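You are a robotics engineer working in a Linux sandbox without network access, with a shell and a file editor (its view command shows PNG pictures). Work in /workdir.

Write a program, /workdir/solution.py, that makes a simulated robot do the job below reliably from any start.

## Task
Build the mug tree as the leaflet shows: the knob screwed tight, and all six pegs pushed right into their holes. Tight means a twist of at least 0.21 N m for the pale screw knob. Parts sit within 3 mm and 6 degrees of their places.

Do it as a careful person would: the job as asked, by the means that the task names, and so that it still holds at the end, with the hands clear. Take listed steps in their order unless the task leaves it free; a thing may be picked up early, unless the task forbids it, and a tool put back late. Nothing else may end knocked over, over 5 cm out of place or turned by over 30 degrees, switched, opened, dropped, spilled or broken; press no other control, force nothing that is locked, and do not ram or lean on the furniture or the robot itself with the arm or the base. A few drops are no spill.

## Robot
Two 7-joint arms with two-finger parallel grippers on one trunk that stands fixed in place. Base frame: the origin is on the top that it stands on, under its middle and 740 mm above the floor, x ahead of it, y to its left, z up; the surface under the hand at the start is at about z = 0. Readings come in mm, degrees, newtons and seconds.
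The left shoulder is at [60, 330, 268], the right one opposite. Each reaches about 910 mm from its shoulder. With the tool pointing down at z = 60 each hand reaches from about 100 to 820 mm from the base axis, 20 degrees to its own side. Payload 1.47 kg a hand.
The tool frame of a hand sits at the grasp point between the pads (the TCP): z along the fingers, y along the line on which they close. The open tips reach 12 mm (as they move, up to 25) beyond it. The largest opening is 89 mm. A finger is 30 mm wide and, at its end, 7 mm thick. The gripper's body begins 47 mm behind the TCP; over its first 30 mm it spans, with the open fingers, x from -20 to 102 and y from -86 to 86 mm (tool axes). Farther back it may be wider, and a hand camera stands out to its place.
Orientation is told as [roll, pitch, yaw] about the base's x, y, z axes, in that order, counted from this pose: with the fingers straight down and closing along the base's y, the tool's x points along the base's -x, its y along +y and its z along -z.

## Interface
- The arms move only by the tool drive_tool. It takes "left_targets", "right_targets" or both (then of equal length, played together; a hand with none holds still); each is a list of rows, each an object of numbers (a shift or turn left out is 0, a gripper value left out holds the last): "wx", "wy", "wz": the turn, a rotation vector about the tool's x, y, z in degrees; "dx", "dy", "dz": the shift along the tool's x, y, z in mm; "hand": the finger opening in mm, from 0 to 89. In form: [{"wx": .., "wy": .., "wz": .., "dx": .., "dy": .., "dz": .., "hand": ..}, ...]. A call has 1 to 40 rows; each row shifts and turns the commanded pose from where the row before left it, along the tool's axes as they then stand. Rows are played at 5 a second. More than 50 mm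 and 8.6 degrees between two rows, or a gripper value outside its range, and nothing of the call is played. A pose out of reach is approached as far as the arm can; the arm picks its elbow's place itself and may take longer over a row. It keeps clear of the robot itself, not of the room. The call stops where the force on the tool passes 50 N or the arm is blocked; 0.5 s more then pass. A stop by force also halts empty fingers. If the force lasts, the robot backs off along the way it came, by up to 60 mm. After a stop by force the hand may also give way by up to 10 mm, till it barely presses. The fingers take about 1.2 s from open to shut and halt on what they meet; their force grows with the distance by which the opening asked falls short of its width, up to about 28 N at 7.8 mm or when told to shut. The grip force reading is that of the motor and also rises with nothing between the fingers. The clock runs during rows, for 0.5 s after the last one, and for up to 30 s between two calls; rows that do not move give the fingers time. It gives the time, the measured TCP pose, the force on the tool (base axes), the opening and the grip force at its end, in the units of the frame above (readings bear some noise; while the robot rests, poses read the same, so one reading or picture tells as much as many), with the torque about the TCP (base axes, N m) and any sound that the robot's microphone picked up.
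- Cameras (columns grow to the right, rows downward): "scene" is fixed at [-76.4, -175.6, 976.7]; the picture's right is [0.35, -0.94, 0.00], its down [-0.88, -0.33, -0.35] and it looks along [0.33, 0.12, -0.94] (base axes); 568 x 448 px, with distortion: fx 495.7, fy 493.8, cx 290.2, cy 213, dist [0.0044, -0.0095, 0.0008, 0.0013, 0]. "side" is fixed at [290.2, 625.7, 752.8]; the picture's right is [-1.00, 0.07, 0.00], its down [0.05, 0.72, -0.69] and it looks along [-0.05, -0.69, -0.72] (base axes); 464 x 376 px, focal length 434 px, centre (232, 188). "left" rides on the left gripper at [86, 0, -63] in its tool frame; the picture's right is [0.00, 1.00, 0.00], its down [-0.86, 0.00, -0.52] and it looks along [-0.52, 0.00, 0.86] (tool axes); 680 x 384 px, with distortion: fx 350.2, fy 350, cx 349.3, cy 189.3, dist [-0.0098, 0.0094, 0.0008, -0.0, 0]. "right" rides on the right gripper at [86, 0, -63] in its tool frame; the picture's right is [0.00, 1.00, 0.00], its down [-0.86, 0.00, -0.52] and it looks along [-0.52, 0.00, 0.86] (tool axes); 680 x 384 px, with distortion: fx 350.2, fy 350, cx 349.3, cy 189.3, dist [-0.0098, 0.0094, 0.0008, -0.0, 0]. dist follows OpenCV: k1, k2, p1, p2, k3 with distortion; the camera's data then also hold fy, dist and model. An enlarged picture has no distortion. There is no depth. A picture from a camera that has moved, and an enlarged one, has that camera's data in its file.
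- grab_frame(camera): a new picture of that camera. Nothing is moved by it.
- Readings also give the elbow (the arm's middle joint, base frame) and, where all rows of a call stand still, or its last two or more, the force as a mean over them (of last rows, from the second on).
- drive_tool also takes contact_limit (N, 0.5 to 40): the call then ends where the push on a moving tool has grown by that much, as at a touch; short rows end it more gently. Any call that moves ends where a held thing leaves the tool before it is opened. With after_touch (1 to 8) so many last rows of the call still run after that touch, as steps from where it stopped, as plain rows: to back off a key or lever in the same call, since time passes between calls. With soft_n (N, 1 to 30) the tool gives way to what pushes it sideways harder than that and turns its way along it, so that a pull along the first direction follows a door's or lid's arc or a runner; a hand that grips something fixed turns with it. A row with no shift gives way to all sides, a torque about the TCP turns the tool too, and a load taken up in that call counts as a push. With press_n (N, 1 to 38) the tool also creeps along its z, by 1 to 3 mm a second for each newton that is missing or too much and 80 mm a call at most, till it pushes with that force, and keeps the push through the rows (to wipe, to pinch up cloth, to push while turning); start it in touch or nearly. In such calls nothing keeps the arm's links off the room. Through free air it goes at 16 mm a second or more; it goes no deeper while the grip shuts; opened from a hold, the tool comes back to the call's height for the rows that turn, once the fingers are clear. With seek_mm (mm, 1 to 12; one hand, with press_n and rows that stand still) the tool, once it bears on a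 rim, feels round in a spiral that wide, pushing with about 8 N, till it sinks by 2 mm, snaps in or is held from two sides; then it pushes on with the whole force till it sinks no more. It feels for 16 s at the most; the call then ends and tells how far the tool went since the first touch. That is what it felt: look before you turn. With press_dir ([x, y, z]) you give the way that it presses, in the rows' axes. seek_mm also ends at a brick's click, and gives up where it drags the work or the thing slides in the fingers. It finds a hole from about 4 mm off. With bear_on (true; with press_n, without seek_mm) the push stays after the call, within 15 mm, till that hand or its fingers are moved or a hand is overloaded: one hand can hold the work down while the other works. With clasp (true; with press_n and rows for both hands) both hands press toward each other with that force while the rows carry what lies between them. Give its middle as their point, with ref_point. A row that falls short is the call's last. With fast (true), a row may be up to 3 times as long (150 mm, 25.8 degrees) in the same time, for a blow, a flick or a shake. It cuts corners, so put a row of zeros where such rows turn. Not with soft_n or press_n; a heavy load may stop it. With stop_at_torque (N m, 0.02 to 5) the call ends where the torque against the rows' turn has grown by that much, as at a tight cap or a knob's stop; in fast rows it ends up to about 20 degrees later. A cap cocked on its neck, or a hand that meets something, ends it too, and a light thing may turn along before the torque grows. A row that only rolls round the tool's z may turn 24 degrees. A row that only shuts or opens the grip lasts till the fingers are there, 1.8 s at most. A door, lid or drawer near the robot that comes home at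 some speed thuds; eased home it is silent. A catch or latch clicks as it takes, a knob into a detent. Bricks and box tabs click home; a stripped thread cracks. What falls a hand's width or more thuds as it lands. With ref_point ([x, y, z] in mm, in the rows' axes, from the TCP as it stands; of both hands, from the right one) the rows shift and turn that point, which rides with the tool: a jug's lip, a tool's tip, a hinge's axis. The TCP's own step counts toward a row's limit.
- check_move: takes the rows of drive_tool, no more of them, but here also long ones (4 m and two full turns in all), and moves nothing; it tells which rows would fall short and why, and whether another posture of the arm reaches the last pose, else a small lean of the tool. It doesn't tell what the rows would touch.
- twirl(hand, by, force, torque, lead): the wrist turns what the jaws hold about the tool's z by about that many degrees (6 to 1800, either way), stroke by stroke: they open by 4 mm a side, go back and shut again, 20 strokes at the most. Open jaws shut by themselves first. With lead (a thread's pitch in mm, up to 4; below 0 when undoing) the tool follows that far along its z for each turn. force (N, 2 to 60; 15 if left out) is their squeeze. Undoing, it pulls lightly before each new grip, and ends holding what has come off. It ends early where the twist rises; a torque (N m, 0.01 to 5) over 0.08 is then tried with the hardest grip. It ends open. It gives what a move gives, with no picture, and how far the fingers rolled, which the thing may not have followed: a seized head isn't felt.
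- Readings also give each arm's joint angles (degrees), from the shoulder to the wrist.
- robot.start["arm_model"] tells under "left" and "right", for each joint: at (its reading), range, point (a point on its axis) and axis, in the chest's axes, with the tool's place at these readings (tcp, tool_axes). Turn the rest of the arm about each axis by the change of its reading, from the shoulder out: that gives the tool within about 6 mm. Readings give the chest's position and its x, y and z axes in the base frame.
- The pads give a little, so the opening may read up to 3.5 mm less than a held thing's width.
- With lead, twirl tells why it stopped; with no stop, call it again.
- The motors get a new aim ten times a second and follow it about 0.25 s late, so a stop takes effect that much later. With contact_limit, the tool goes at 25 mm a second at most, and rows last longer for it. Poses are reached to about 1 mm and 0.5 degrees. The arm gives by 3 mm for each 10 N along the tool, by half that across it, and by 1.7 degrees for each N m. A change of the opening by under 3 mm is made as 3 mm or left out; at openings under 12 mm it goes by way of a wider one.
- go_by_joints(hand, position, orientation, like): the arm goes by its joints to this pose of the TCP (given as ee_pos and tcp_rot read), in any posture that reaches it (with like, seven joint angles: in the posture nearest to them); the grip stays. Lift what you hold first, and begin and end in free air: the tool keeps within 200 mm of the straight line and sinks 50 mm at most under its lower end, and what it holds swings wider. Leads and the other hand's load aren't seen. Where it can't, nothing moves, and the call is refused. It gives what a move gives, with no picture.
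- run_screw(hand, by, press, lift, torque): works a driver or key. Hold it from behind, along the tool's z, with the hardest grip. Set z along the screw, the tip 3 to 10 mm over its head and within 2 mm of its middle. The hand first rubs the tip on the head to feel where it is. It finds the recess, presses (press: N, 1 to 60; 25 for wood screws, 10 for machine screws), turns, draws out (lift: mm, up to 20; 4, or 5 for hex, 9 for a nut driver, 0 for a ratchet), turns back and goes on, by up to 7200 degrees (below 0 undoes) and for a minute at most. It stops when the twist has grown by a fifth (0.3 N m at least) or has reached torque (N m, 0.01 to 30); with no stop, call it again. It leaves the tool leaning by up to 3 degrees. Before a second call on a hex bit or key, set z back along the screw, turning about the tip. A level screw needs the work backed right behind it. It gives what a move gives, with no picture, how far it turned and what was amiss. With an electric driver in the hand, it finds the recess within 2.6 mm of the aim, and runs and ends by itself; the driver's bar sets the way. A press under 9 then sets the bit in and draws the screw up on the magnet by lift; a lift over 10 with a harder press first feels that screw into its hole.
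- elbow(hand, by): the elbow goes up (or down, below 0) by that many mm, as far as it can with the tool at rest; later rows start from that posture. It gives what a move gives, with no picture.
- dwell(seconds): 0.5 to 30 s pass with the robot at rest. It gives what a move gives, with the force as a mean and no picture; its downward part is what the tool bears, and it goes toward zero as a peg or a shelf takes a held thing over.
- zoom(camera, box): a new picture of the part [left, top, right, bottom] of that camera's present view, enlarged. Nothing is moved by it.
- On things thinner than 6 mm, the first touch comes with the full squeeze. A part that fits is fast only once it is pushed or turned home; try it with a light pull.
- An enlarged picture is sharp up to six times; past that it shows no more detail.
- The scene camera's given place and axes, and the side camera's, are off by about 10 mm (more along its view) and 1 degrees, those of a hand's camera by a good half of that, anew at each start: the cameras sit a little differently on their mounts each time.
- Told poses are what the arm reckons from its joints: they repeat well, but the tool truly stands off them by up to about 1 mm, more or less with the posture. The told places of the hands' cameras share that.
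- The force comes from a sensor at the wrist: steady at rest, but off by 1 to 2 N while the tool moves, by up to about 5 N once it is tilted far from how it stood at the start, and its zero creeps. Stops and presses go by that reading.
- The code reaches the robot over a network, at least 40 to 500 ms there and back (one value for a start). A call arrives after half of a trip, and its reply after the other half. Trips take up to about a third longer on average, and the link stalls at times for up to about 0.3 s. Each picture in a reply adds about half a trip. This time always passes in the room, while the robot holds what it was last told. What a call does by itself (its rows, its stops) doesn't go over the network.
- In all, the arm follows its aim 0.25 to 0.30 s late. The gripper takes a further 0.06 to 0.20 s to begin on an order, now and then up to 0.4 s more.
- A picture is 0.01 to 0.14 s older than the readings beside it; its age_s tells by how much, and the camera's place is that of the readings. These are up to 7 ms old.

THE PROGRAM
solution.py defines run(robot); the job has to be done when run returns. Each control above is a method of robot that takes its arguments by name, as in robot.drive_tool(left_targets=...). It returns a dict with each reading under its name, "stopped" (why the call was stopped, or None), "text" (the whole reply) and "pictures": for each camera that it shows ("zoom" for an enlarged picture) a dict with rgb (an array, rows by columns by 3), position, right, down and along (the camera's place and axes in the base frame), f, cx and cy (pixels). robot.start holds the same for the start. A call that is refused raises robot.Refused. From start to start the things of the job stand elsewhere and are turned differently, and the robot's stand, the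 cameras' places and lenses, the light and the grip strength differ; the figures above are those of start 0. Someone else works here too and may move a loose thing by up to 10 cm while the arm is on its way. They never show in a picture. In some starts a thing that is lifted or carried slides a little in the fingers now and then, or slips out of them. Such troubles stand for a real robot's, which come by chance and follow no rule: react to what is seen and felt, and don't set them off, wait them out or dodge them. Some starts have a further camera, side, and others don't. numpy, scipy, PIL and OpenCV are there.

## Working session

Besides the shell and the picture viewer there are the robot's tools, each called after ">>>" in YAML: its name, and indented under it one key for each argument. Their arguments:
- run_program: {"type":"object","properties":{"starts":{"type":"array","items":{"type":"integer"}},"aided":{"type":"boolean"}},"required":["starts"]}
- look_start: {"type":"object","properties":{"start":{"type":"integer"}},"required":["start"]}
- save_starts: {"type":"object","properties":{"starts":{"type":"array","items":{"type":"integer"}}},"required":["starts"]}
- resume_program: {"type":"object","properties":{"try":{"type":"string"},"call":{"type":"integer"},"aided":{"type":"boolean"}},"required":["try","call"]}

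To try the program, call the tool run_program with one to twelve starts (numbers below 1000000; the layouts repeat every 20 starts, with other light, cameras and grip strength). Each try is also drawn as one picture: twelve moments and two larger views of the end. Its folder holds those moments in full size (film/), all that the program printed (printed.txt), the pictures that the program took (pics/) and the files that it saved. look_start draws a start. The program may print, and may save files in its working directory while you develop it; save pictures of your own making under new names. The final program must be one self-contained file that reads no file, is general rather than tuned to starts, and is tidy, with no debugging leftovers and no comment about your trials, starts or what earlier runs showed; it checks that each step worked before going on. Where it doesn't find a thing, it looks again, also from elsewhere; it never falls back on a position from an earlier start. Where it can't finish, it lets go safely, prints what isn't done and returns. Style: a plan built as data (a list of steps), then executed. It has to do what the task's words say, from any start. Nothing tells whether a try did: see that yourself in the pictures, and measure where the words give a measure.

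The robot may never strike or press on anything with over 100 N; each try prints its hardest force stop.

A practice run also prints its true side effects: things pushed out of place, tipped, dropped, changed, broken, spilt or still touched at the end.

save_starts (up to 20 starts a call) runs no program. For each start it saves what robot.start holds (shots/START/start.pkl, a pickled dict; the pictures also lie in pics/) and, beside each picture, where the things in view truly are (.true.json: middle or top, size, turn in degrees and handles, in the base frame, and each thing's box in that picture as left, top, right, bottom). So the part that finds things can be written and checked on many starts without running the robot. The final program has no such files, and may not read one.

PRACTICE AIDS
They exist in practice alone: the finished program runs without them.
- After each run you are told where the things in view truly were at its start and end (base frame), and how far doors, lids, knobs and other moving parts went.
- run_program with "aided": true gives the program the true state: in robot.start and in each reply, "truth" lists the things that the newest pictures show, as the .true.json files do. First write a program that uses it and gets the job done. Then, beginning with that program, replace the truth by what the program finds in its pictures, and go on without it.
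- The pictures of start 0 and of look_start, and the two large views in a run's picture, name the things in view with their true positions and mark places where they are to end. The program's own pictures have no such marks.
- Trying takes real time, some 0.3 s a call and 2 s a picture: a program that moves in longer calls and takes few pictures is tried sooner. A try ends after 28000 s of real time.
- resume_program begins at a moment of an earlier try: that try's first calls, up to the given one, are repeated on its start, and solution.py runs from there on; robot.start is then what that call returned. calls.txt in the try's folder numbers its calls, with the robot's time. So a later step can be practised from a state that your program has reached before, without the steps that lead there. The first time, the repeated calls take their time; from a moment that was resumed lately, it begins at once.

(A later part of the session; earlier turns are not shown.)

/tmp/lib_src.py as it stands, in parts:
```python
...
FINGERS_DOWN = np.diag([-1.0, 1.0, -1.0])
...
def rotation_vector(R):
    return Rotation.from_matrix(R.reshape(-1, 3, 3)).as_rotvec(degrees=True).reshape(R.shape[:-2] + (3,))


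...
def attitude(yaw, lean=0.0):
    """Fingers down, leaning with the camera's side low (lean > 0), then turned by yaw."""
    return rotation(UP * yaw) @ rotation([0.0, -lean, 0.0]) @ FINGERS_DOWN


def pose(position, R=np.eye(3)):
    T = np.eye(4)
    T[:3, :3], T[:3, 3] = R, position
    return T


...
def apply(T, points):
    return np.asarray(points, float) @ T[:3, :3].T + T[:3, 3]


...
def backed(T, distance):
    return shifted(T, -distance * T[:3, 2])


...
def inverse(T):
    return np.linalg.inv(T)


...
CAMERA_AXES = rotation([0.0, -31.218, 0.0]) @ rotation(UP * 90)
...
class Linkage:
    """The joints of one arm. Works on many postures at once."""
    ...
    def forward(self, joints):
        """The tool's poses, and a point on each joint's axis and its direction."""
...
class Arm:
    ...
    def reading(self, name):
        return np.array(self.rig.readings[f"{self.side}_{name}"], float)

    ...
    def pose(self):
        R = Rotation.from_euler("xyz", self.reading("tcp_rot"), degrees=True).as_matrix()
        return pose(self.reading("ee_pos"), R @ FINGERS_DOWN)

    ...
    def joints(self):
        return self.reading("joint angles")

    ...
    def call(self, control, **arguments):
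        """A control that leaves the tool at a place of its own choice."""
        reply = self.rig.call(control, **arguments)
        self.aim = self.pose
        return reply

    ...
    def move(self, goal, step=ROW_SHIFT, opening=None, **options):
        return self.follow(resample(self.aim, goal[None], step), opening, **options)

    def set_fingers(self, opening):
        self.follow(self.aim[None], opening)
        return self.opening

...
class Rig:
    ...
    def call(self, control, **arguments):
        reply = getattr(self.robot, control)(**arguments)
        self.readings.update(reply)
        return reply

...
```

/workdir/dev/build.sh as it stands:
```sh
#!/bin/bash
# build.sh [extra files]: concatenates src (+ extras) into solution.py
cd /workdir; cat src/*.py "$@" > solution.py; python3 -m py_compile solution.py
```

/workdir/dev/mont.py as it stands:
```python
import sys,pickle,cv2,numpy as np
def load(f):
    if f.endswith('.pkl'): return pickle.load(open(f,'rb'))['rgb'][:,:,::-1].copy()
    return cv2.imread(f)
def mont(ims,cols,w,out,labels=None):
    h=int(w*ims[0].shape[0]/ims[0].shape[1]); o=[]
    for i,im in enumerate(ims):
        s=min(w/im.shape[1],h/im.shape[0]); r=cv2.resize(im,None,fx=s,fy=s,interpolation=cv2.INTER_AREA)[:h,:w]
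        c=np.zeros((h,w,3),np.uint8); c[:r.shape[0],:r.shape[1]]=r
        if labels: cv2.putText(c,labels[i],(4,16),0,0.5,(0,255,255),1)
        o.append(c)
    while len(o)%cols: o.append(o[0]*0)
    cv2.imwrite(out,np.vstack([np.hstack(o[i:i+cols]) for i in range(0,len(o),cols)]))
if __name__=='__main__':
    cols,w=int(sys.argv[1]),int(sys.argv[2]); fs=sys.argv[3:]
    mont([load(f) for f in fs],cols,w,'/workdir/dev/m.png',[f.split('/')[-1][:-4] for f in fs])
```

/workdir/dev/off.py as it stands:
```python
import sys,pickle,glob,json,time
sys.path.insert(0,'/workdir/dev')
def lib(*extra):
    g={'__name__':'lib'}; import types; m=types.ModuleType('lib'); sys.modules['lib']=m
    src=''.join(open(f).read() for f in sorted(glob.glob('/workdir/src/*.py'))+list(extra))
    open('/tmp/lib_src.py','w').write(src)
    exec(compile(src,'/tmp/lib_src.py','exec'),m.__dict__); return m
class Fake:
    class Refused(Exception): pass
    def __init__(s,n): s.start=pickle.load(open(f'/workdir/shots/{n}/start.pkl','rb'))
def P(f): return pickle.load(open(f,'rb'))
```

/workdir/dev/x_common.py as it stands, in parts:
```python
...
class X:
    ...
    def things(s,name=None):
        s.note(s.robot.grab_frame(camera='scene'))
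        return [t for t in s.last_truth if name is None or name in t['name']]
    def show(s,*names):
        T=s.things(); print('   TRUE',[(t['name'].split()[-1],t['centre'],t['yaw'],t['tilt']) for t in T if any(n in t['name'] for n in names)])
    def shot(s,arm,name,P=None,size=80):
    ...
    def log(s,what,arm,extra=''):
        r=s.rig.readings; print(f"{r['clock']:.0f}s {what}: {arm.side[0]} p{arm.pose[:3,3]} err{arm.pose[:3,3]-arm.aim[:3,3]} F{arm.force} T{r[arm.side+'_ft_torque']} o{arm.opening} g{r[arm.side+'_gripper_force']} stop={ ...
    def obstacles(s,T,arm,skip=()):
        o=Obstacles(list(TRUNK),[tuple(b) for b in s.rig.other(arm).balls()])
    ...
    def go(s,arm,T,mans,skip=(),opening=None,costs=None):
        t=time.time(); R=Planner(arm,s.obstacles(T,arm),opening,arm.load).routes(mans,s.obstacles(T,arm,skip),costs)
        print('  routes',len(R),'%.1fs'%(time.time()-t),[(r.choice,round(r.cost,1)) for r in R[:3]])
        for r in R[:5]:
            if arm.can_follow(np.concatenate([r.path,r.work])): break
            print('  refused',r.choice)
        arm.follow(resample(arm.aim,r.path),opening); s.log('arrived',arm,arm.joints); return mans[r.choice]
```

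View /workdir/dev/m.png

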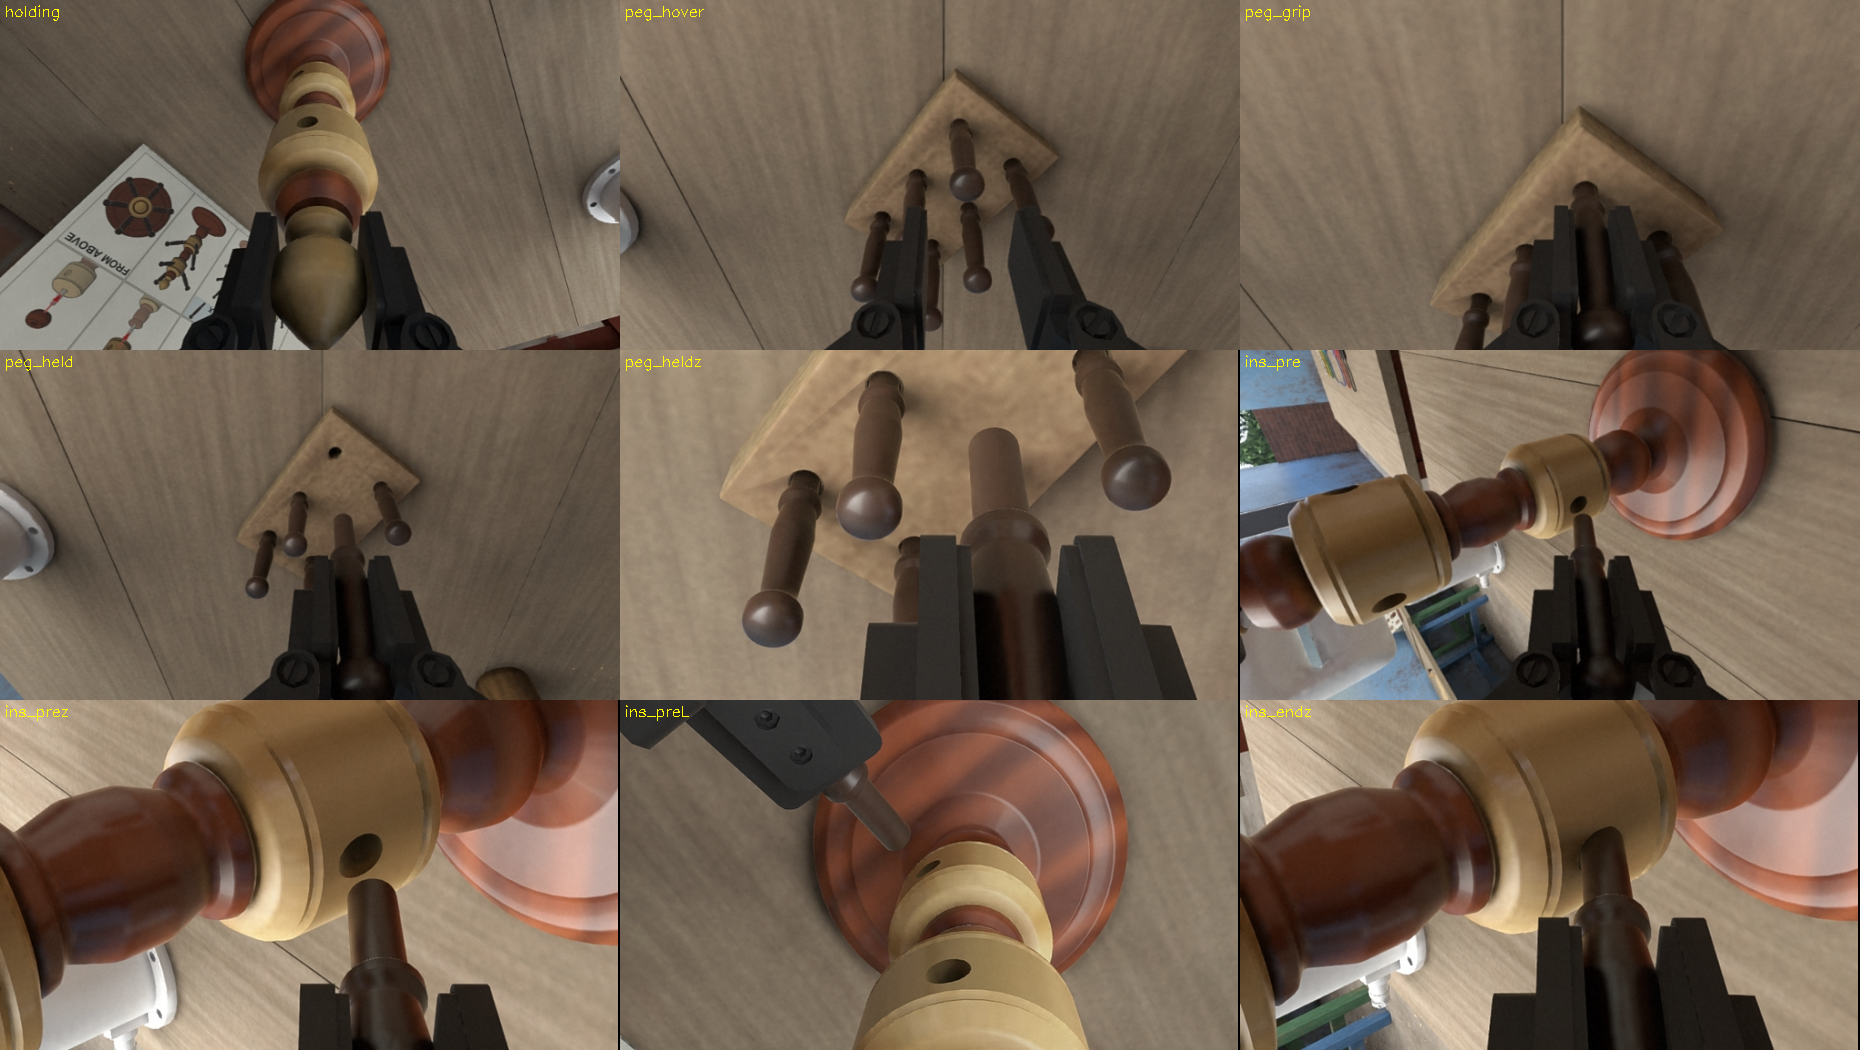

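```bash
cd /workdir && python3 - <<'EOF'
s=open('dev/x_common.py').read()
s=s.replace("""stop={r['stopped']}",extra,[l for l in r['text'].split('\\n') if not l.startswith(('left_','right_','chest','clock','left joints','right joints'))])""","""stop={(r['stopped'] or '')[:60]}",extra,[l for l in r['text'].split('\\n') if not l.startswith(('left_','right_','chest','clock','left joints','right joints','stopped'))] or '')""")
s=s.replace(" err{arm.pose[:3,3]-arm.aim[:3,3]}","").replace("t['centre'],t['yaw'],t['tilt'])","*map(int,t['centre']),int(t['yaw']),t['tilt'])")
open('dev/x_common.py','w').write(s)
EOF
cat > dev/x6.py <<'EOF'
def tz(arm): return arm.reading('ft_torque')[2]
def run(robot):
    print('t',time.strftime('%T'))
    x=X(robot); L,R=x.L,x.R
    def rows(n,a,lead=0): return [dict(wz=a,dz=lead*a/360)]*n
    def peg(): return [(u['centre'],u['foot_top_z'],u['tilt']) for u in x.things('mug peg') if u['centre'][2]>60]
    a=-R.pose[:3,2]; p0=R.pose[:3,3]; dep=lambda:round(float((p0-R.pose[:3,3])@a),1)
    for n in (10,16,24,38):
        R.call('drive_tool',right_targets=[dict(dz=0)]*5,press_n=n); x.log(f'press{n}',R,(dep(),L.pose[:3,3],L.force)); print(peg())
    x.shot(R,'pushed',apply(R.pose,[0,0,35]),90)
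    R.set_fingers(32); x.shot(L,'pushedL',apply(R.pose,[0,0,35]),120); R.move(backed(R.aim,65)); R.set_fingers(0); x.shot(R,'pre_tap')
    R.move(backed(R.aim,-40),contact_limit=4); x.log('touch',R,dep())
    for n in (20,38):
        R.call('drive_tool',right_targets=[dict(dz=0)]*4,press_n=n); x.log(f'tap{n}',R,(dep(),L.pose[:3,3],L.force)); print(peg())
    R.move(backed(R.aim,60)); x.shot(R,'after_tap',apply(R.pose,[0,0,150]),120); x.show('foot','hub','knob')
    T=x.things(); x.go(R,T,[[pose([330,-330,330],attitude(-130))]*2],opening=32)
    L.call('drive_tool',left_targets=[dict(hand=42),dict(dz=L.pose[2,3]-309)]+rows(4,-20))
    for k in range(7):
        r=L.call('drive_tool',left_targets=[dict(hand=0)]+rows(13,23.9,1.25),stop_at_torque=0.1); x.log('turn',L,L.joints[6]); x.show('foot','knob','hub')
        if r['stopped']: break
        L.call('drive_tool',left_targets=[dict(hand=42)]+rows(13,-23.9))
    if L.joints[6]>0: L.call('drive_tool',left_targets=[dict(hand=42)]+rows(7,-23.9)+[dict(hand=0)])
    L.call('drive_tool',left_targets=[dict(dz=0)]*2,press_n=14); x.log('press',L)
    for k in range(14):
        r=L.call('drive_tool',left_targets=rows(3,4 if abs(tz(L))<.15 else 2)+[dict(dz=0)]*2); x.log('tight',L,L.joints[6]); x.show('foot','knob','hub')
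        if abs(tz(L))>0.5: break
    L.call('drive_tool',left_targets=[dict(hand=42),dict(dz=L.pose[2,3]-305)]+rows(int((L.joints[6]+160)/24),-23.9)+[dict(hand=0)]); x.log('regrip',L)
    L.call('drive_tool',left_targets=[dict(dz=-2)]*2+[dict(dz=0)]*2); x.log('lift',L)
    L.call('drive_tool',left_targets=rows(8,15)+[dict(dz=0)]*2); x.log('turned',L); x.show('foot','knob','hub')
    L.call('drive_tool',left_targets=[dict(dz=2)]*4+[dict(dz=0)]*2); x.log('down',L); x.show('foot','knob','hub')
    print('t',time.strftime('%T'))
EOF
dev/build.sh dev/x_common.py dev/x6.py
```

```text
(no output)
```

>>> resume_program:
  try: "011_start1"
  call: 168
  aided: true

```text
start 1: the program ran to its end; ended at 379 s after 72 calls; force stops 0; side effects: tree collar is still touched; tree finial is still touched; picture: runs/012_start1/film.png
truly, at the start (base frame, mm): mug tree foot middle [354.0, -30.0, 141.0], turned 1.0 degrees; pale peg hub middle [143.0, 4.0, 25.0], turned 130.0 degrees; dark mug peg middle [405.0, -249.0, 56.0], turned 53.0 degrees; dark mug peg middle [376.0, -287.0, 56.0], turned 53.0 degrees; dark mug peg middle [347.0, -325.0, 56.0], turned 53.0 degrees; pale peg hub middle [390.0, 203.0, 25.0], turned -22.0 degrees; dark mug peg middle [443.0, -278.0, 56.0], turned 53.0 degrees; dark mug peg middle [414.0, -316.0, 56.0], turned 53.0 degrees; dark mug peg middle [385.0, -354.0, 56.0], turned 53.0 degrees; long red spacer middle [450.0, 296.0, 26.0], turned -23.0 degrees; short red collar middle [322.0, 92.0, 10.0], turned -135.0 degrees; pale screw knob middle [402.0, -168.0, 24.0], turned 110.0 degrees; peg block middle [395.0, -301.0, 14.0], turned -127.0 degrees; mug tree leaflet middle [659.0, 162.0, 133.0], turned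 -82.0 degrees
truly, at the end (base frame, mm): mug tree foot middle [343.0, -29.0, 143.0], turned -92.0 degrees; pale peg hub middle [340.0, -28.0, 228.0], turned -84.0 degrees; dark mug peg middle [348.0, -158.0, 8.0], turned -161.0 degrees; dark mug peg middle [376.0, -287.0, 56.0], turned 53.0 degrees; dark mug peg middle [347.0, -325.0, 56.0], turned 53.0 degrees; pale peg hub middle [344.0, -29.0, 126.0], turned -64.0 degrees; dark mug peg middle [443.0, -278.0, 56.0], turned 53.0 degrees; dark mug peg middle [414.0, -316.0, 56.0], turned 53.0 degrees; dark mug peg middle [385.0, -354.0, 56.0], turned 53.0 degrees; long red spacer middle [342.0, -28.0, 177.0], turned -99.0 degrees; peg block middle [395.0, -301.0, 14.0], turned -127.0 degrees; mug tree leaflet middle [659.0, 162.0, 133.0], turned -82.0 degrees
-0.24, 0.03] o30.0 g28.1 stop= -175.7 ['left hand out of reach, approached as far as the arm can: row 1 (row 1: joint 1, 7 at its end (1 is at the shoulder); short by 1.0 mm and 4.0 degrees)']
   TRUE [('foot', 348, -28, 143, -91, 2), ('hub', 346, -26, 227, -84, 2), ('hub', 348, -28, 125, -63, 2)]
366s tight: l p[344.1 -23.7 297.1] F[ 6.6 -4.6 21.8] T[-0.13, -0.32, 0.02] o30.0 g27.5 stop= -175.6 ['left hand out of reach, approached as far as the arm can: row 1 (row 1: joint 1, 7 at its end (1 is at the shoulder); short by 1.0 mm and 4.0 degrees)']
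   TRUE [('foot', 348, -28, 143, -91, 2), ('hub', 346, -26, 227, -84, 2), ('hub', 348, -28, 125, -63, 2)]
368s tight: l p[342.7 -23.1 297.4] F[ 6.8 -4.5 21.1] T[-0.15, -0.33, 0.06] o30.0 g27.6 stop= -175.2 ['left hand out of reach, approached as far as the arm can: row 1 (row 1: joint 1, 7 at its end (1 is at the shoulder); short by 1.0 mm and 4.0 degrees)']
   TRUE [('foot', 347, -28, 143, -91, 2), ('hub', 344, -26, 228, -84, 2), ('hub', 347, -28, 126, -63, 2)]
369s tight: l p[341.1 -22.8 297.4] F[ 6.9 -4.3 21.3] T[-0.21, -0.58, 0.01] o30.0 g28.0 stop= -175.6 ['left hand out of reach, approached as far as the arm can: row 1 (row 1: joint 1, 7 at its end (1 is at the shoulder); short by 1.0 mm and 4.0 degrees)']
   TRUE [('foot', 346, -28, 143, -92, 2), ('hub', 343, -25, 228, -84, 2), ('hub', 346, -28, 126, -64, 2)]
370s tight: l p[340.4 -22.4 297.6] F[ 7.2 -4.1 22.9] T[-0.11, -0.48, 0.03] o30.0 g27.7 stop= -175.5 ['left hand out of reach, approached as far as the arm can: row 1 (row 1: joint 1, 7 at its end (1 is at the shoulder); short by 1.0 mm and 4.0 degrees)']
   TRUE [('foot', 345, -27, 144, -92, 2), ('hub', 342, -25, 228, -84, 2), ('hub', 346, -28, 126, -64, 2)]
374s regrip: l p[338.7 -20.9 298. ] F[ 4.9 -1.9 11.4] T[-0.09, -0.24, 0.02] o30.0 g28.1 stop=  
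376s lift: l p[338.2 -21.  298. ] F[ 3.7 -1.7  3.6] T[-0.18, -0.33, 0.03] o30.0 g27.7 stop=  
377s turned: l p[338.2 -21.  297.9] F[ 3.7 -1.8  3.5] T[-0.26, -0.34, 0.05] o30.0 g27.5 stop=  ['left hand out of reach, approached as far as the arm can: row 1 (row 1: joint 1, 7 at its end (1 is at the shoulder); short by 1.0 mm and 15.0 degrees)']
   TRUE [('foot', 343, -29, 144, -92, 2), ('hub', 340, -28, 228, -84, 2), ('hub', 344, -29, 126, -64, 2)]
379s down: l p[338.5 -21.  297.7] F[ 6.5 -1.3 18.7] T[0.04, -0.12, 0.04] o30.0 g28.1 stop=  
   TRUE [('foot', 343, -29, 143, -92, 2), ('hub', 340, -28, 228, -84, 2), ('hub', 344, -29, 126, -64, 2)]
t 01:01:03
```

```bash
cd /workdir; cut -c1-260 runs/012_start1/printed.txt | head -52
```

```text
t 00:48:24
287s press10: r p[356.1 -95.9 161.5] F[-0.5  2.3  1.1] T[-0.05, -0.02, -0.07] o14.0 g27.8 stop= (14.1, array([357. , -28.8, 305.1]), array([-1.4,  1.2, 12. ])) 
[([358.0, -79.0, 146.0], [107.0, 186.0], 50)]
289s press16: r p[359.5 -92.3 158.9] F[ -3.9 -11.3  13.9] T[-0.01, 0.08, 0.05] o14.0 g27.9 stop= (18.4, array([357.1, -28.7, 305. ]), array([-1.3,  1.6, 12. ])) 
[([361.0, -76.0, 144.0], [105.0, 184.0], 50)]
291s press24: r p[361.  -87.7 155.2] F[ -0.6 -11.1  13.9] T[-0.09, -0.04, -0.1] o14.0 g27.8 stop= (24.3, array([357.1, -28.5, 305. ]), array([-1.5,  2. , 12.2])) 
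[([362.0, -76.0, 144.0], [105.0, 184.0], 50)]
293s press38: r p[362.8 -77.8 150. ] F[ -4.4 -20.8  28. ] T[0.21, 0.07, 0.03] o14.0 g27.9 stop= (35.2, array([359.1, -24.8, 304.9]), array([-0.8, 10. , 12.1])) 
[]
301s touch: r p[ 357.  -117.3  179.4] F[0.2 1.  0.3] T[-0.09, -0.04, -0.1] o16.4 g28.3 stop=stopped in row 1 (right hand): the force on the tool changed -13.8 
303s tap20: r p[ 361.4 -115.1  179.2] F[ -0.3 -13.4  14.4] T[-0.05, -0.13, -0.15] o16.4 g27.7 stop= (-12.1, array([359. , -25.3, 305. ]), array([-0.8,  9.2, 11.8])) 
[([366.0, -73.0, 144.0], [105.0, 182.0], 52)]
305s tap38: r p[ 361.8 -102.6  168.6] F[  1.  -12.4  14.6] T[-0.11, -0.11, -0.17] o15.6 g27.5 stop= (4.3, array([359. , -25.2, 305. ]), array([-0.8,  9.1, 11.4])) 
[([367.0, -73.0, 144.0], [105.0, 182.0], 52)]
   TRUE [('foot', 359, -25, 141, 8, 0), ('hub', 359, -26, 225, 16, 0), ('hub', 359, -25, 123, 36, 0), ('knob', 359, -26, 298, -92, 0)]
  routes 3 0.1s [(0, 1.8), (0, 2.3), (0, 3.0)]
311s arrived: r p[ 331.7 -329.5  331. ] F[ 0.   0.1 -0.1] T[-0.03, -0.03, 0.0] o31.6 g0.1 stop= [ 12.6 -41.3  -8.2 134.7  -5.6  86.3 -43.7] 
319s turn: l p[355.2 -27.7 300.4] F[-0.6  0.9  3.1] T[-0.06, -0.06, 0.01] o30.4 g28.0 stop= -175.4 ['left hand out of reach, approached as far as the arm can: row 12 (row 12: joint 1, 7 at its end (1 is at the shoulder); short by 1.0 mm and 24.0 degrees)']
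   TRUE [('foot', 355, -28, 141, -20, 0), ('hub', 355, -28, 225, -13, 0), ('hub', 355, -28, 123, 8, 0)]
330s turn: l p[354.5 -28.4 299.7] F[ 1.7 -2.   2. ] T[0.01, -0.02, -0.02] o30.8 g27.7 stop= -175.4 
   TRUE [('foot', 355, -29, 141, -29, 0), ('hub', 355, -29, 225, -21, 0), ('hub', 355, -29, 123, 0, 0)]
339s turn: l p[354.9 -28.3 298.4] F[ 1.  -2.8  1.6] T[-0.07, -0.01, 0.01] o30.0 g27.8 stop= -175.6 
   TRUE [('foot', 355, -31, 141, -46, 0), ('hub', 355, -30, 225, -38, 0), ('hub', 355, -31, 123, -17, 0)]
349s turn: l p[354.8 -27.6 296.3] F[-0.1 -0.2 -0.1] T[-0.01, 0.04, -0.12] o30.4 g27.9 stop=stopped in row 14 (left hand): the torque grew by the amount -158.5 
   TRUE [('foot', 355, -29, 141, -88, 0), ('hub', 355, -29, 225, -81, 0), ('hub', 355, -29, 123, -60, 0)]
350s press: l p[354.8 -27.6 296.3] F[-0.5  2.1 15.4] T[0.03, 0.0, -0.11] o30.4 g28.2 stop=  
352s tight: l p[355.2 -28.  295.2] F[-0.7  1.8 13.7] T[-0.04, 0.03, 0.14] o30.0 g28.1 stop= -169.4 
   TRUE [('foot', 355, -29, 141, -88, 0), ('hub', 355, -29, 225, -81, 0), ('hub', 355, -29, 123, -60, 0)]
354s tight: l p[355.2 -27.8 294.9] F[ 2.2 -2.4 13.9] T[-0.04, -0.07, 0.23] o30.0 g27.7 stop= -174.9 ['left hand out of reach, approached as far as the arm can: row 3 (row 3: joint 1, 7 at its end (1 is at the shoulder); short by 1.0 mm and 3.0 degrees)']
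   TRUE [('foot', 355, -29, 141, -88, 0), ('hub', 355, -29, 225, -81, 0), ('hub', 355, -29, 123, -60, 0)]
356s tight: l p[353.2 -27.1 295.4] F[ 5.1 -3.5 15.8] T[-0.06, -0.1, 0.04] o30.0 g27.9 stop= -175.3 
   TRUE [('foot', 354, -29, 141, -89, 0), ('hub', 353, -28, 225, -82, 0), ('hub', 354, -29, 123, -61, 0)]
357s tight: l p[351.8 -26.6 295.6] F[ 4.8 -4.3 15.9] T[-0.12, -0.1, 0.03] o30.0 g27.9 stop= -175.7 ['left hand out of reach, approached as far as the arm can: row 1 (row 1: joint 1, 7 at its end (1 is at the shoulder); short by 1.0 mm and 4.0 degrees)']
   TRUE [('foot', 353, -29, 141, -90, 1), ('hub', 352, -28, 226, -82, 1), ('hub', 353, -29, 124, -62, 1)]
358s tight: l p[350.1 -26.2 295.9] F[ 5.  -4.1 16.8] T[-0.01, -0.05, 0.03] o30.0 g27.5 stop= -175.5 ['left hand out of reach, approached as far as the arm can: row 1 (row 1: joint 1, 7 at its end (1 is at the shoulder); short by 1.0 mm and 4.0 degrees)']
   TRUE [('foot', 352, -29, 142, -90, 1), ('hub', 351, -28, 226, -82, 1), ('hub', 352, -29, 124, -62, 1)]
360s tight: l p[348.9 -25.8 296.2] F[ 5.8 -3.7 18.5] T[-0.1, -0.12, 0.03] o30.0 g28.0 stop= -175.3 ['left hand out of reach, approached as far as the arm can: row 1 (row 1: joint 1, 7 at its end (1 is at the shoulder); short by 1.0 mm and 4.0 degrees)']
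   TRUE [('foot', 351, -28, 142, -90, 1), ('hub', 350, -27, 226, -83, 1), ('hub', 351, -29, 124, -62, 1)]
361s tight: l p[348.  -25.4 296.3] F[ 6.  -4.1 18.3] T[-0.14, -0.23, 0.05] o30.0 g28.0 stop= -175.3 ['left hand out of reach, approached as far as the arm can: row 1 (row 1: joint 1, 7 at its end (1 is at the shoulder); short by 1.0 mm and 4.0 degrees)']
   TRUE [('foot', 350, -28, 142, -90, 1), ('hub', 349, -27, 226, -83, 1), ('hub', 351, -28, 125, -62, 1)]
362s tight: l p[347.2 -24.8 296.6] F[ 5.8 -4.  19.2] T[-0.07, -0.17, 0.07] o30.0 g28.1 stop= -175.3 ['left hand out of reach, approached as far as the arm can: row 1 (row 1: joint 1, 7 at its end (1 is at the shoulder); short by 1.0 mm and 4.0 degrees)']
   TRUE [('foot', 350, -28, 142, -90, 1), ('hub', 348, -27, 227, -83, 1), ('hub', 350, -28, 125, -62, 1)]
364s tight: l p[345.6 -24.2 297. ] F[ 6.2 -3.8 19.9] T[-0.15, -0.24, 0.03] o30.0 g27.1 stop= -175.2 ['left hand out of reach, approached as far as the arm can: row 1 (row 1: joint 1, 7 at its end (1 is at the shoulder); short by 1.0 mm and 4.0 degrees)']
   TRUE [('foot', 349, -28, 143, -91, 2), ('hub', 347, -26, 227, -83, 2), ('hub', 349, -28, 125, -62, 2)]
365s tight: l p[345.  -24.1 296.8] F[ 5.7 -4.8 19.9] T[-0.16, -0.24, 0.03] o30.0 g28.1 stop= -175.7 ['left hand out of reach, approached as far as the arm can: row 1 (row 1: joint 1, 7 at its end (1 is at the shoulder); short by 1.0 mm and 4.0 degrees)']
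   TRUE [('foot', 348, -28, 143, -91, 2), ('hub', 346, -26, 227, -84, 2), ('hub', 348, -28, 125, -63, 2)]
366s tight: l p[344.1 -23.7 297.1] F[ 6.6 -4.6 21.8] T[-0.13, -0.32, 0.02] o30.0 g27.5 stop= -175.6 ['left hand out of reach, approached as far as the arm can: row 1 (row 1: joint 1, 7 at its end (1 is at the shoulder); short by 1.0 mm and 4.0 degrees)']
   TRUE [('foot', 348, -28, 143, -91, 2), ('hub', 346, -26, 227, -84, 2), ('hub', 348, -28, 125, -63, 2)]
368s tight: l p[342.7 -23.1 297.4] F[ 6.8 -4.5 21.1] T[-0.15, -0.33, 0.06] o30.0 g27.6 stop= -175.2 ['left hand out of reach, approached as far as the arm can: row 1 (row 1: joint 1, 7 at its end (1 is at the shoulder); short by 1.0 mm and 4.0 degrees)']
   TRUE [('foot', 347, -28, 143, -91, 2), ('hub', 344, -26, 228, -84, 2), ('hub', 347, -28, 126, -63, 2)]
369s tight: l p[341.1 -22.8 297.4] F[ 6.9 -4.3 21.3] T[-0.21, -0.58, 0.01] o30.0 g28.0 stop= -175.6 ['left hand out of reach, approached as far as the arm can: row 1 (row 1: joint 1, 7 at its end (1 is at the shoulder); short by 1.0 mm and 4.0 degrees)']
   TRUE [('foot', 346, -28, 143, -92, 2), ('hub', 343, -25, 228, -84, 2), ('hub', 346, -28, 126, -64, 2)]
```

```bash
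cd /workdir
R=runs/012_start1; python3 dev/mont.py 2 900 $R/pushed.pkl $R/pushedL.pkl $R/pre_tap.pkl $R/after_tap.pkl
```

```text
(no output)
```

View /workdir/dev/m.png

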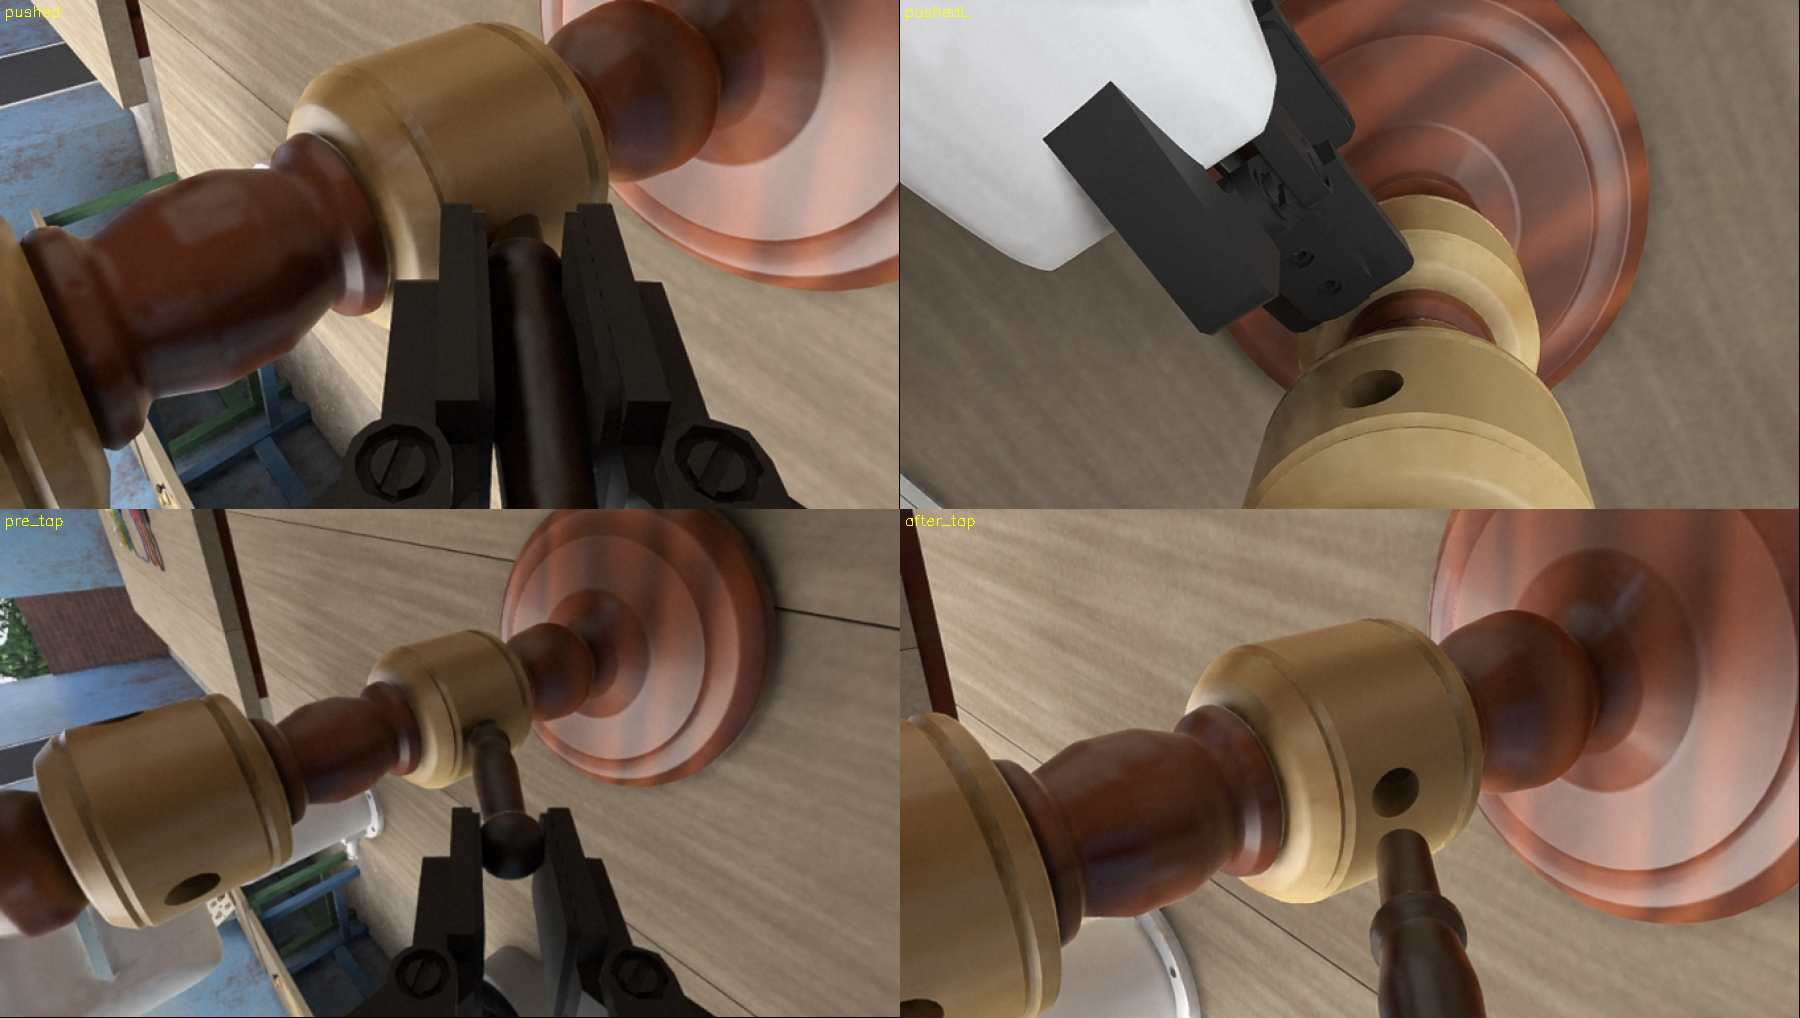

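View /workdir/runs/012_start1/film.png

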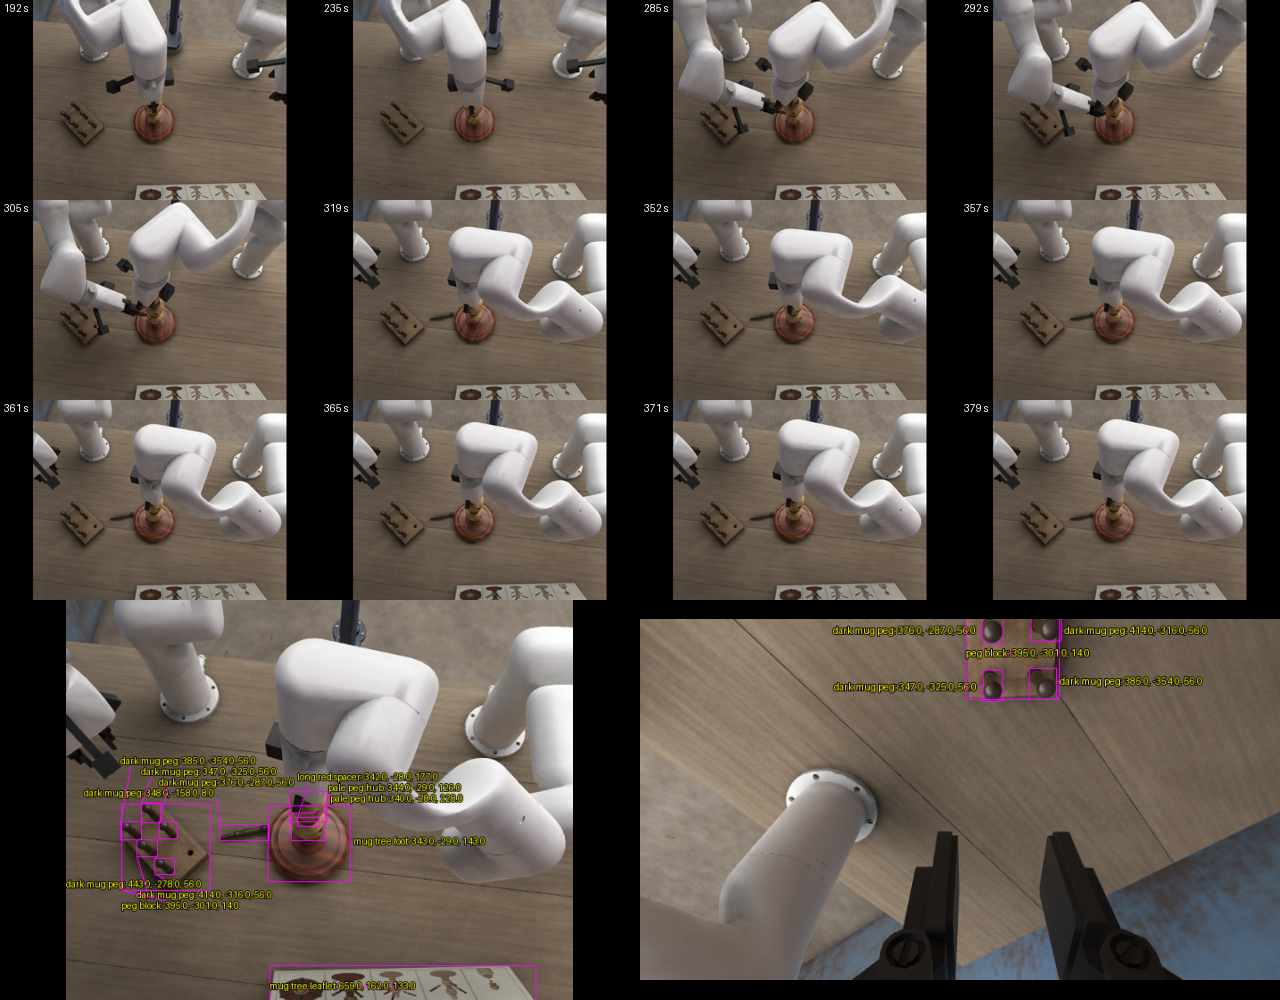

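```bash
cd /workdir && cat > /tmp/t4.py <<'EOF'
import sys; sys.path.insert(0,'/workdir/dev')
from off import *
lib(); from lib import *
np.set_printoptions(suppress=True,linewidth=200,precision=2)
st=P('shots/1/start.pkl'); link={s:Linkage(st,s) for s in('left','right')}
p=P('runs/011_start1/ins_prez.pkl'); print({k:v for k,v in p.items() if k not in('rgb','state','truth')})
for f in sorted(glob.glob('runs/0[01][167]_start1/*.pkl'))[::2]:
    p=P(f); c=p['cam']
    if c not in link: continue
    s=p['state']; R=Rotation.from_euler('xyz',s[c+'_tcp_rot'],degrees=True).as_matrix()@FINGERS_DOWN; T=pose(s[c+'_ee_pos'],R)
    C=pose(p['position'],np.c_[p['right'],p['down'],p['along']]); M=inverse(T)@C
    F=link[c].forward(np.array([s[c+'_joint angles']]))[0][0]
    print(f[5:].ljust(30),c[0],M[:3,3],rotation_vector(CAMERA_AXES.T@M[:3,:3]),'FK',(inverse(F)@C)[:3,3],(inverse(F)@T)[:3,3],p.get('age_s'))
EOF
python3 /tmp/t4.py
```

```text
{'position': array([ 443.9, -171.6,  225.3]), 'right': array([ 0.01, -0.65, -0.76]), 'down': array([-0.85, -0.41,  0.33]), 'along': array([-0.53,  0.64, -0.55]), 'f': 883.5, 'cx': 341.9, 'cy': 221.1, 'age_s': 0.112, 'cam': 'right'}
006_start1/hub1_done.pkl       l [ 85.78   0.14 -63.  ] [ 0.05  0.06 -0.02] FK [ 85.98   0.32 -61.98] [ 0.08 -0.04  0.85] 0.1
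006_start1/hub1_hover.pkl      l [ 85.91   0.08 -63.33] [0.07 0.05 0.06] FK [ 86.08   0.27 -63.71] [ 0.23  0.13 -0.29] 0.114
006_start1/hub1_near.pkl       l [ 85.53   0.22 -63.18] [ 0.07  0.02 -0.01] FK [ 85.83  -0.1  -63.13] [ 0.25 -0.42 -0.03] 0.104
006_start1/hub1_overz.pkl      l [ 85.49   0.01 -63.41] [0.06 0.01 0.01] FK [ 85.41   0.79 -62.86] [-0.13  0.54  0.49] 0.116
006_start1/spacer_held.pkl     l [ 86.33   0.15 -63.4 ] [0.05 0.06 0.01] FK [ 85.94   0.19 -63.1 ] [-0.41 -0.02  0.27] 0.117
006_start1/spacer_hoverz.pkl   l [ 86.27   0.65 -63.59] [0.06 0.09 0.01] FK [ 86.47   0.51 -63.14] [ 0.17 -0.19  0.42] 0.124
006_start1/spacer_over.pkl     l [ 85.58   0.21 -63.1 ] [ 0.06  0.04 -0.  ] FK [ 85.53   0.24 -62.63] [-0.11 -0.01  0.39] 0.095
006_start1/sv0L.pkl            l [ 86.78   0.38 -62.93] [0.04 0.05 0.03] FK [ 86.69   0.11 -62.93] [-0.08 -0.25  0.02] 0.125
006_start1/sv1L.pkl            l [ 86.5    0.09 -63.17] [ 0.15  0.05 -0.15] FK [ 86.71  -0.04 -63.11] [ 0.27 -0.14  0.13] 0.097
006_start1/sv2L.pkl            l [ 86.28   0.16 -63.38] [0.02 0.04 0.05] FK [ 86.31   0.24 -62.8 ] [0.   0.13 0.54] 0.096
007_start1/collar_done.pkl     l [ 86.33   0.61 -63.5 ] [ 0.07  0.01 -0.01] FK [ 85.9    0.89 -63.13] [-0.48  0.33  0.29] 0.125
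007_start1/collar_hover.pkl    l [ 86.29   0.73 -63.15] [ 0.16  0.04 -0.  ] FK [ 86.37   0.35 -63.46] [ 0.06 -0.31 -0.32] 0.118
007_start1/hub2_done.pkl       l [ 86.24   0.96 -63.3 ] [0.05 0.03 0.01] FK [ 86.47   1.22 -63.33] [0.26 0.17 0.02] 0.11
007_start1/hub2_hover.pkl      l [ 86.    -0.49 -63.8 ] [ 0.08  0.11 -0.01] FK [ 85.88  -0.7  -63.19] [-0.18 -0.3   0.53] 0.11
007_start1/knob_held.pkl       r [ 86.45   0.03 -62.5 ] [ 0.02  0.01 -0.1 ] FK [ 86.1   -0.16 -62.46] [-0.28 -0.3   0.14] 0.113
007_start1/knob_near.pkl       r [ 86.24  -0.67 -61.85] [ 0.06 -0.01 -0.07] FK [ 86.02  -0.41 -61.23] [-0.32  0.08  0.47] 0.093
007_start1/knob_side.pkl       r [ 86.37   0.4  -62.53] [0.07 0.06 0.02] FK [ 86.44  -0.35 -62.46] [ 0.04 -0.74  0.04] 0.112
011_start1/holding.pkl         l [ 86.54   0.08 -63.6 ] [ 0.15  0.06 -0.04] FK [ 86.83   0.68 -63.11] [0.26 0.44 0.46] 0.099
011_start1/ins_pre.pkl         r [ 86.02   0.5  -62.98] [0.04 0.02 0.05] FK [ 85.67   1.1  -62.56] [-0.36  0.46  0.41] 0.115
011_start1/ins_prez.pkl        r [ 86.02   0.57 -63.05] [0.05 0.01 0.05] FK [ 85.66   1.17 -62.64] [-0.36  0.46  0.41] 0.112
011_start1/peg_grip.pkl        r [ 86.26  -0.39 -62.6 ] [ 0.08 -0.03 -0.1 ] FK [ 86.71  -0.35 -62.99] [ 0.44  0.14 -0.39] 0.117
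011_start1/peg_heldz.pkl       r [ 86.07   0.16 -62.2 ] [ 0.1  -0.06 -0.02] FK [ 86.51  -0.15 -62.14] [ 0.39 -0.04 -0.01] 0.123
```

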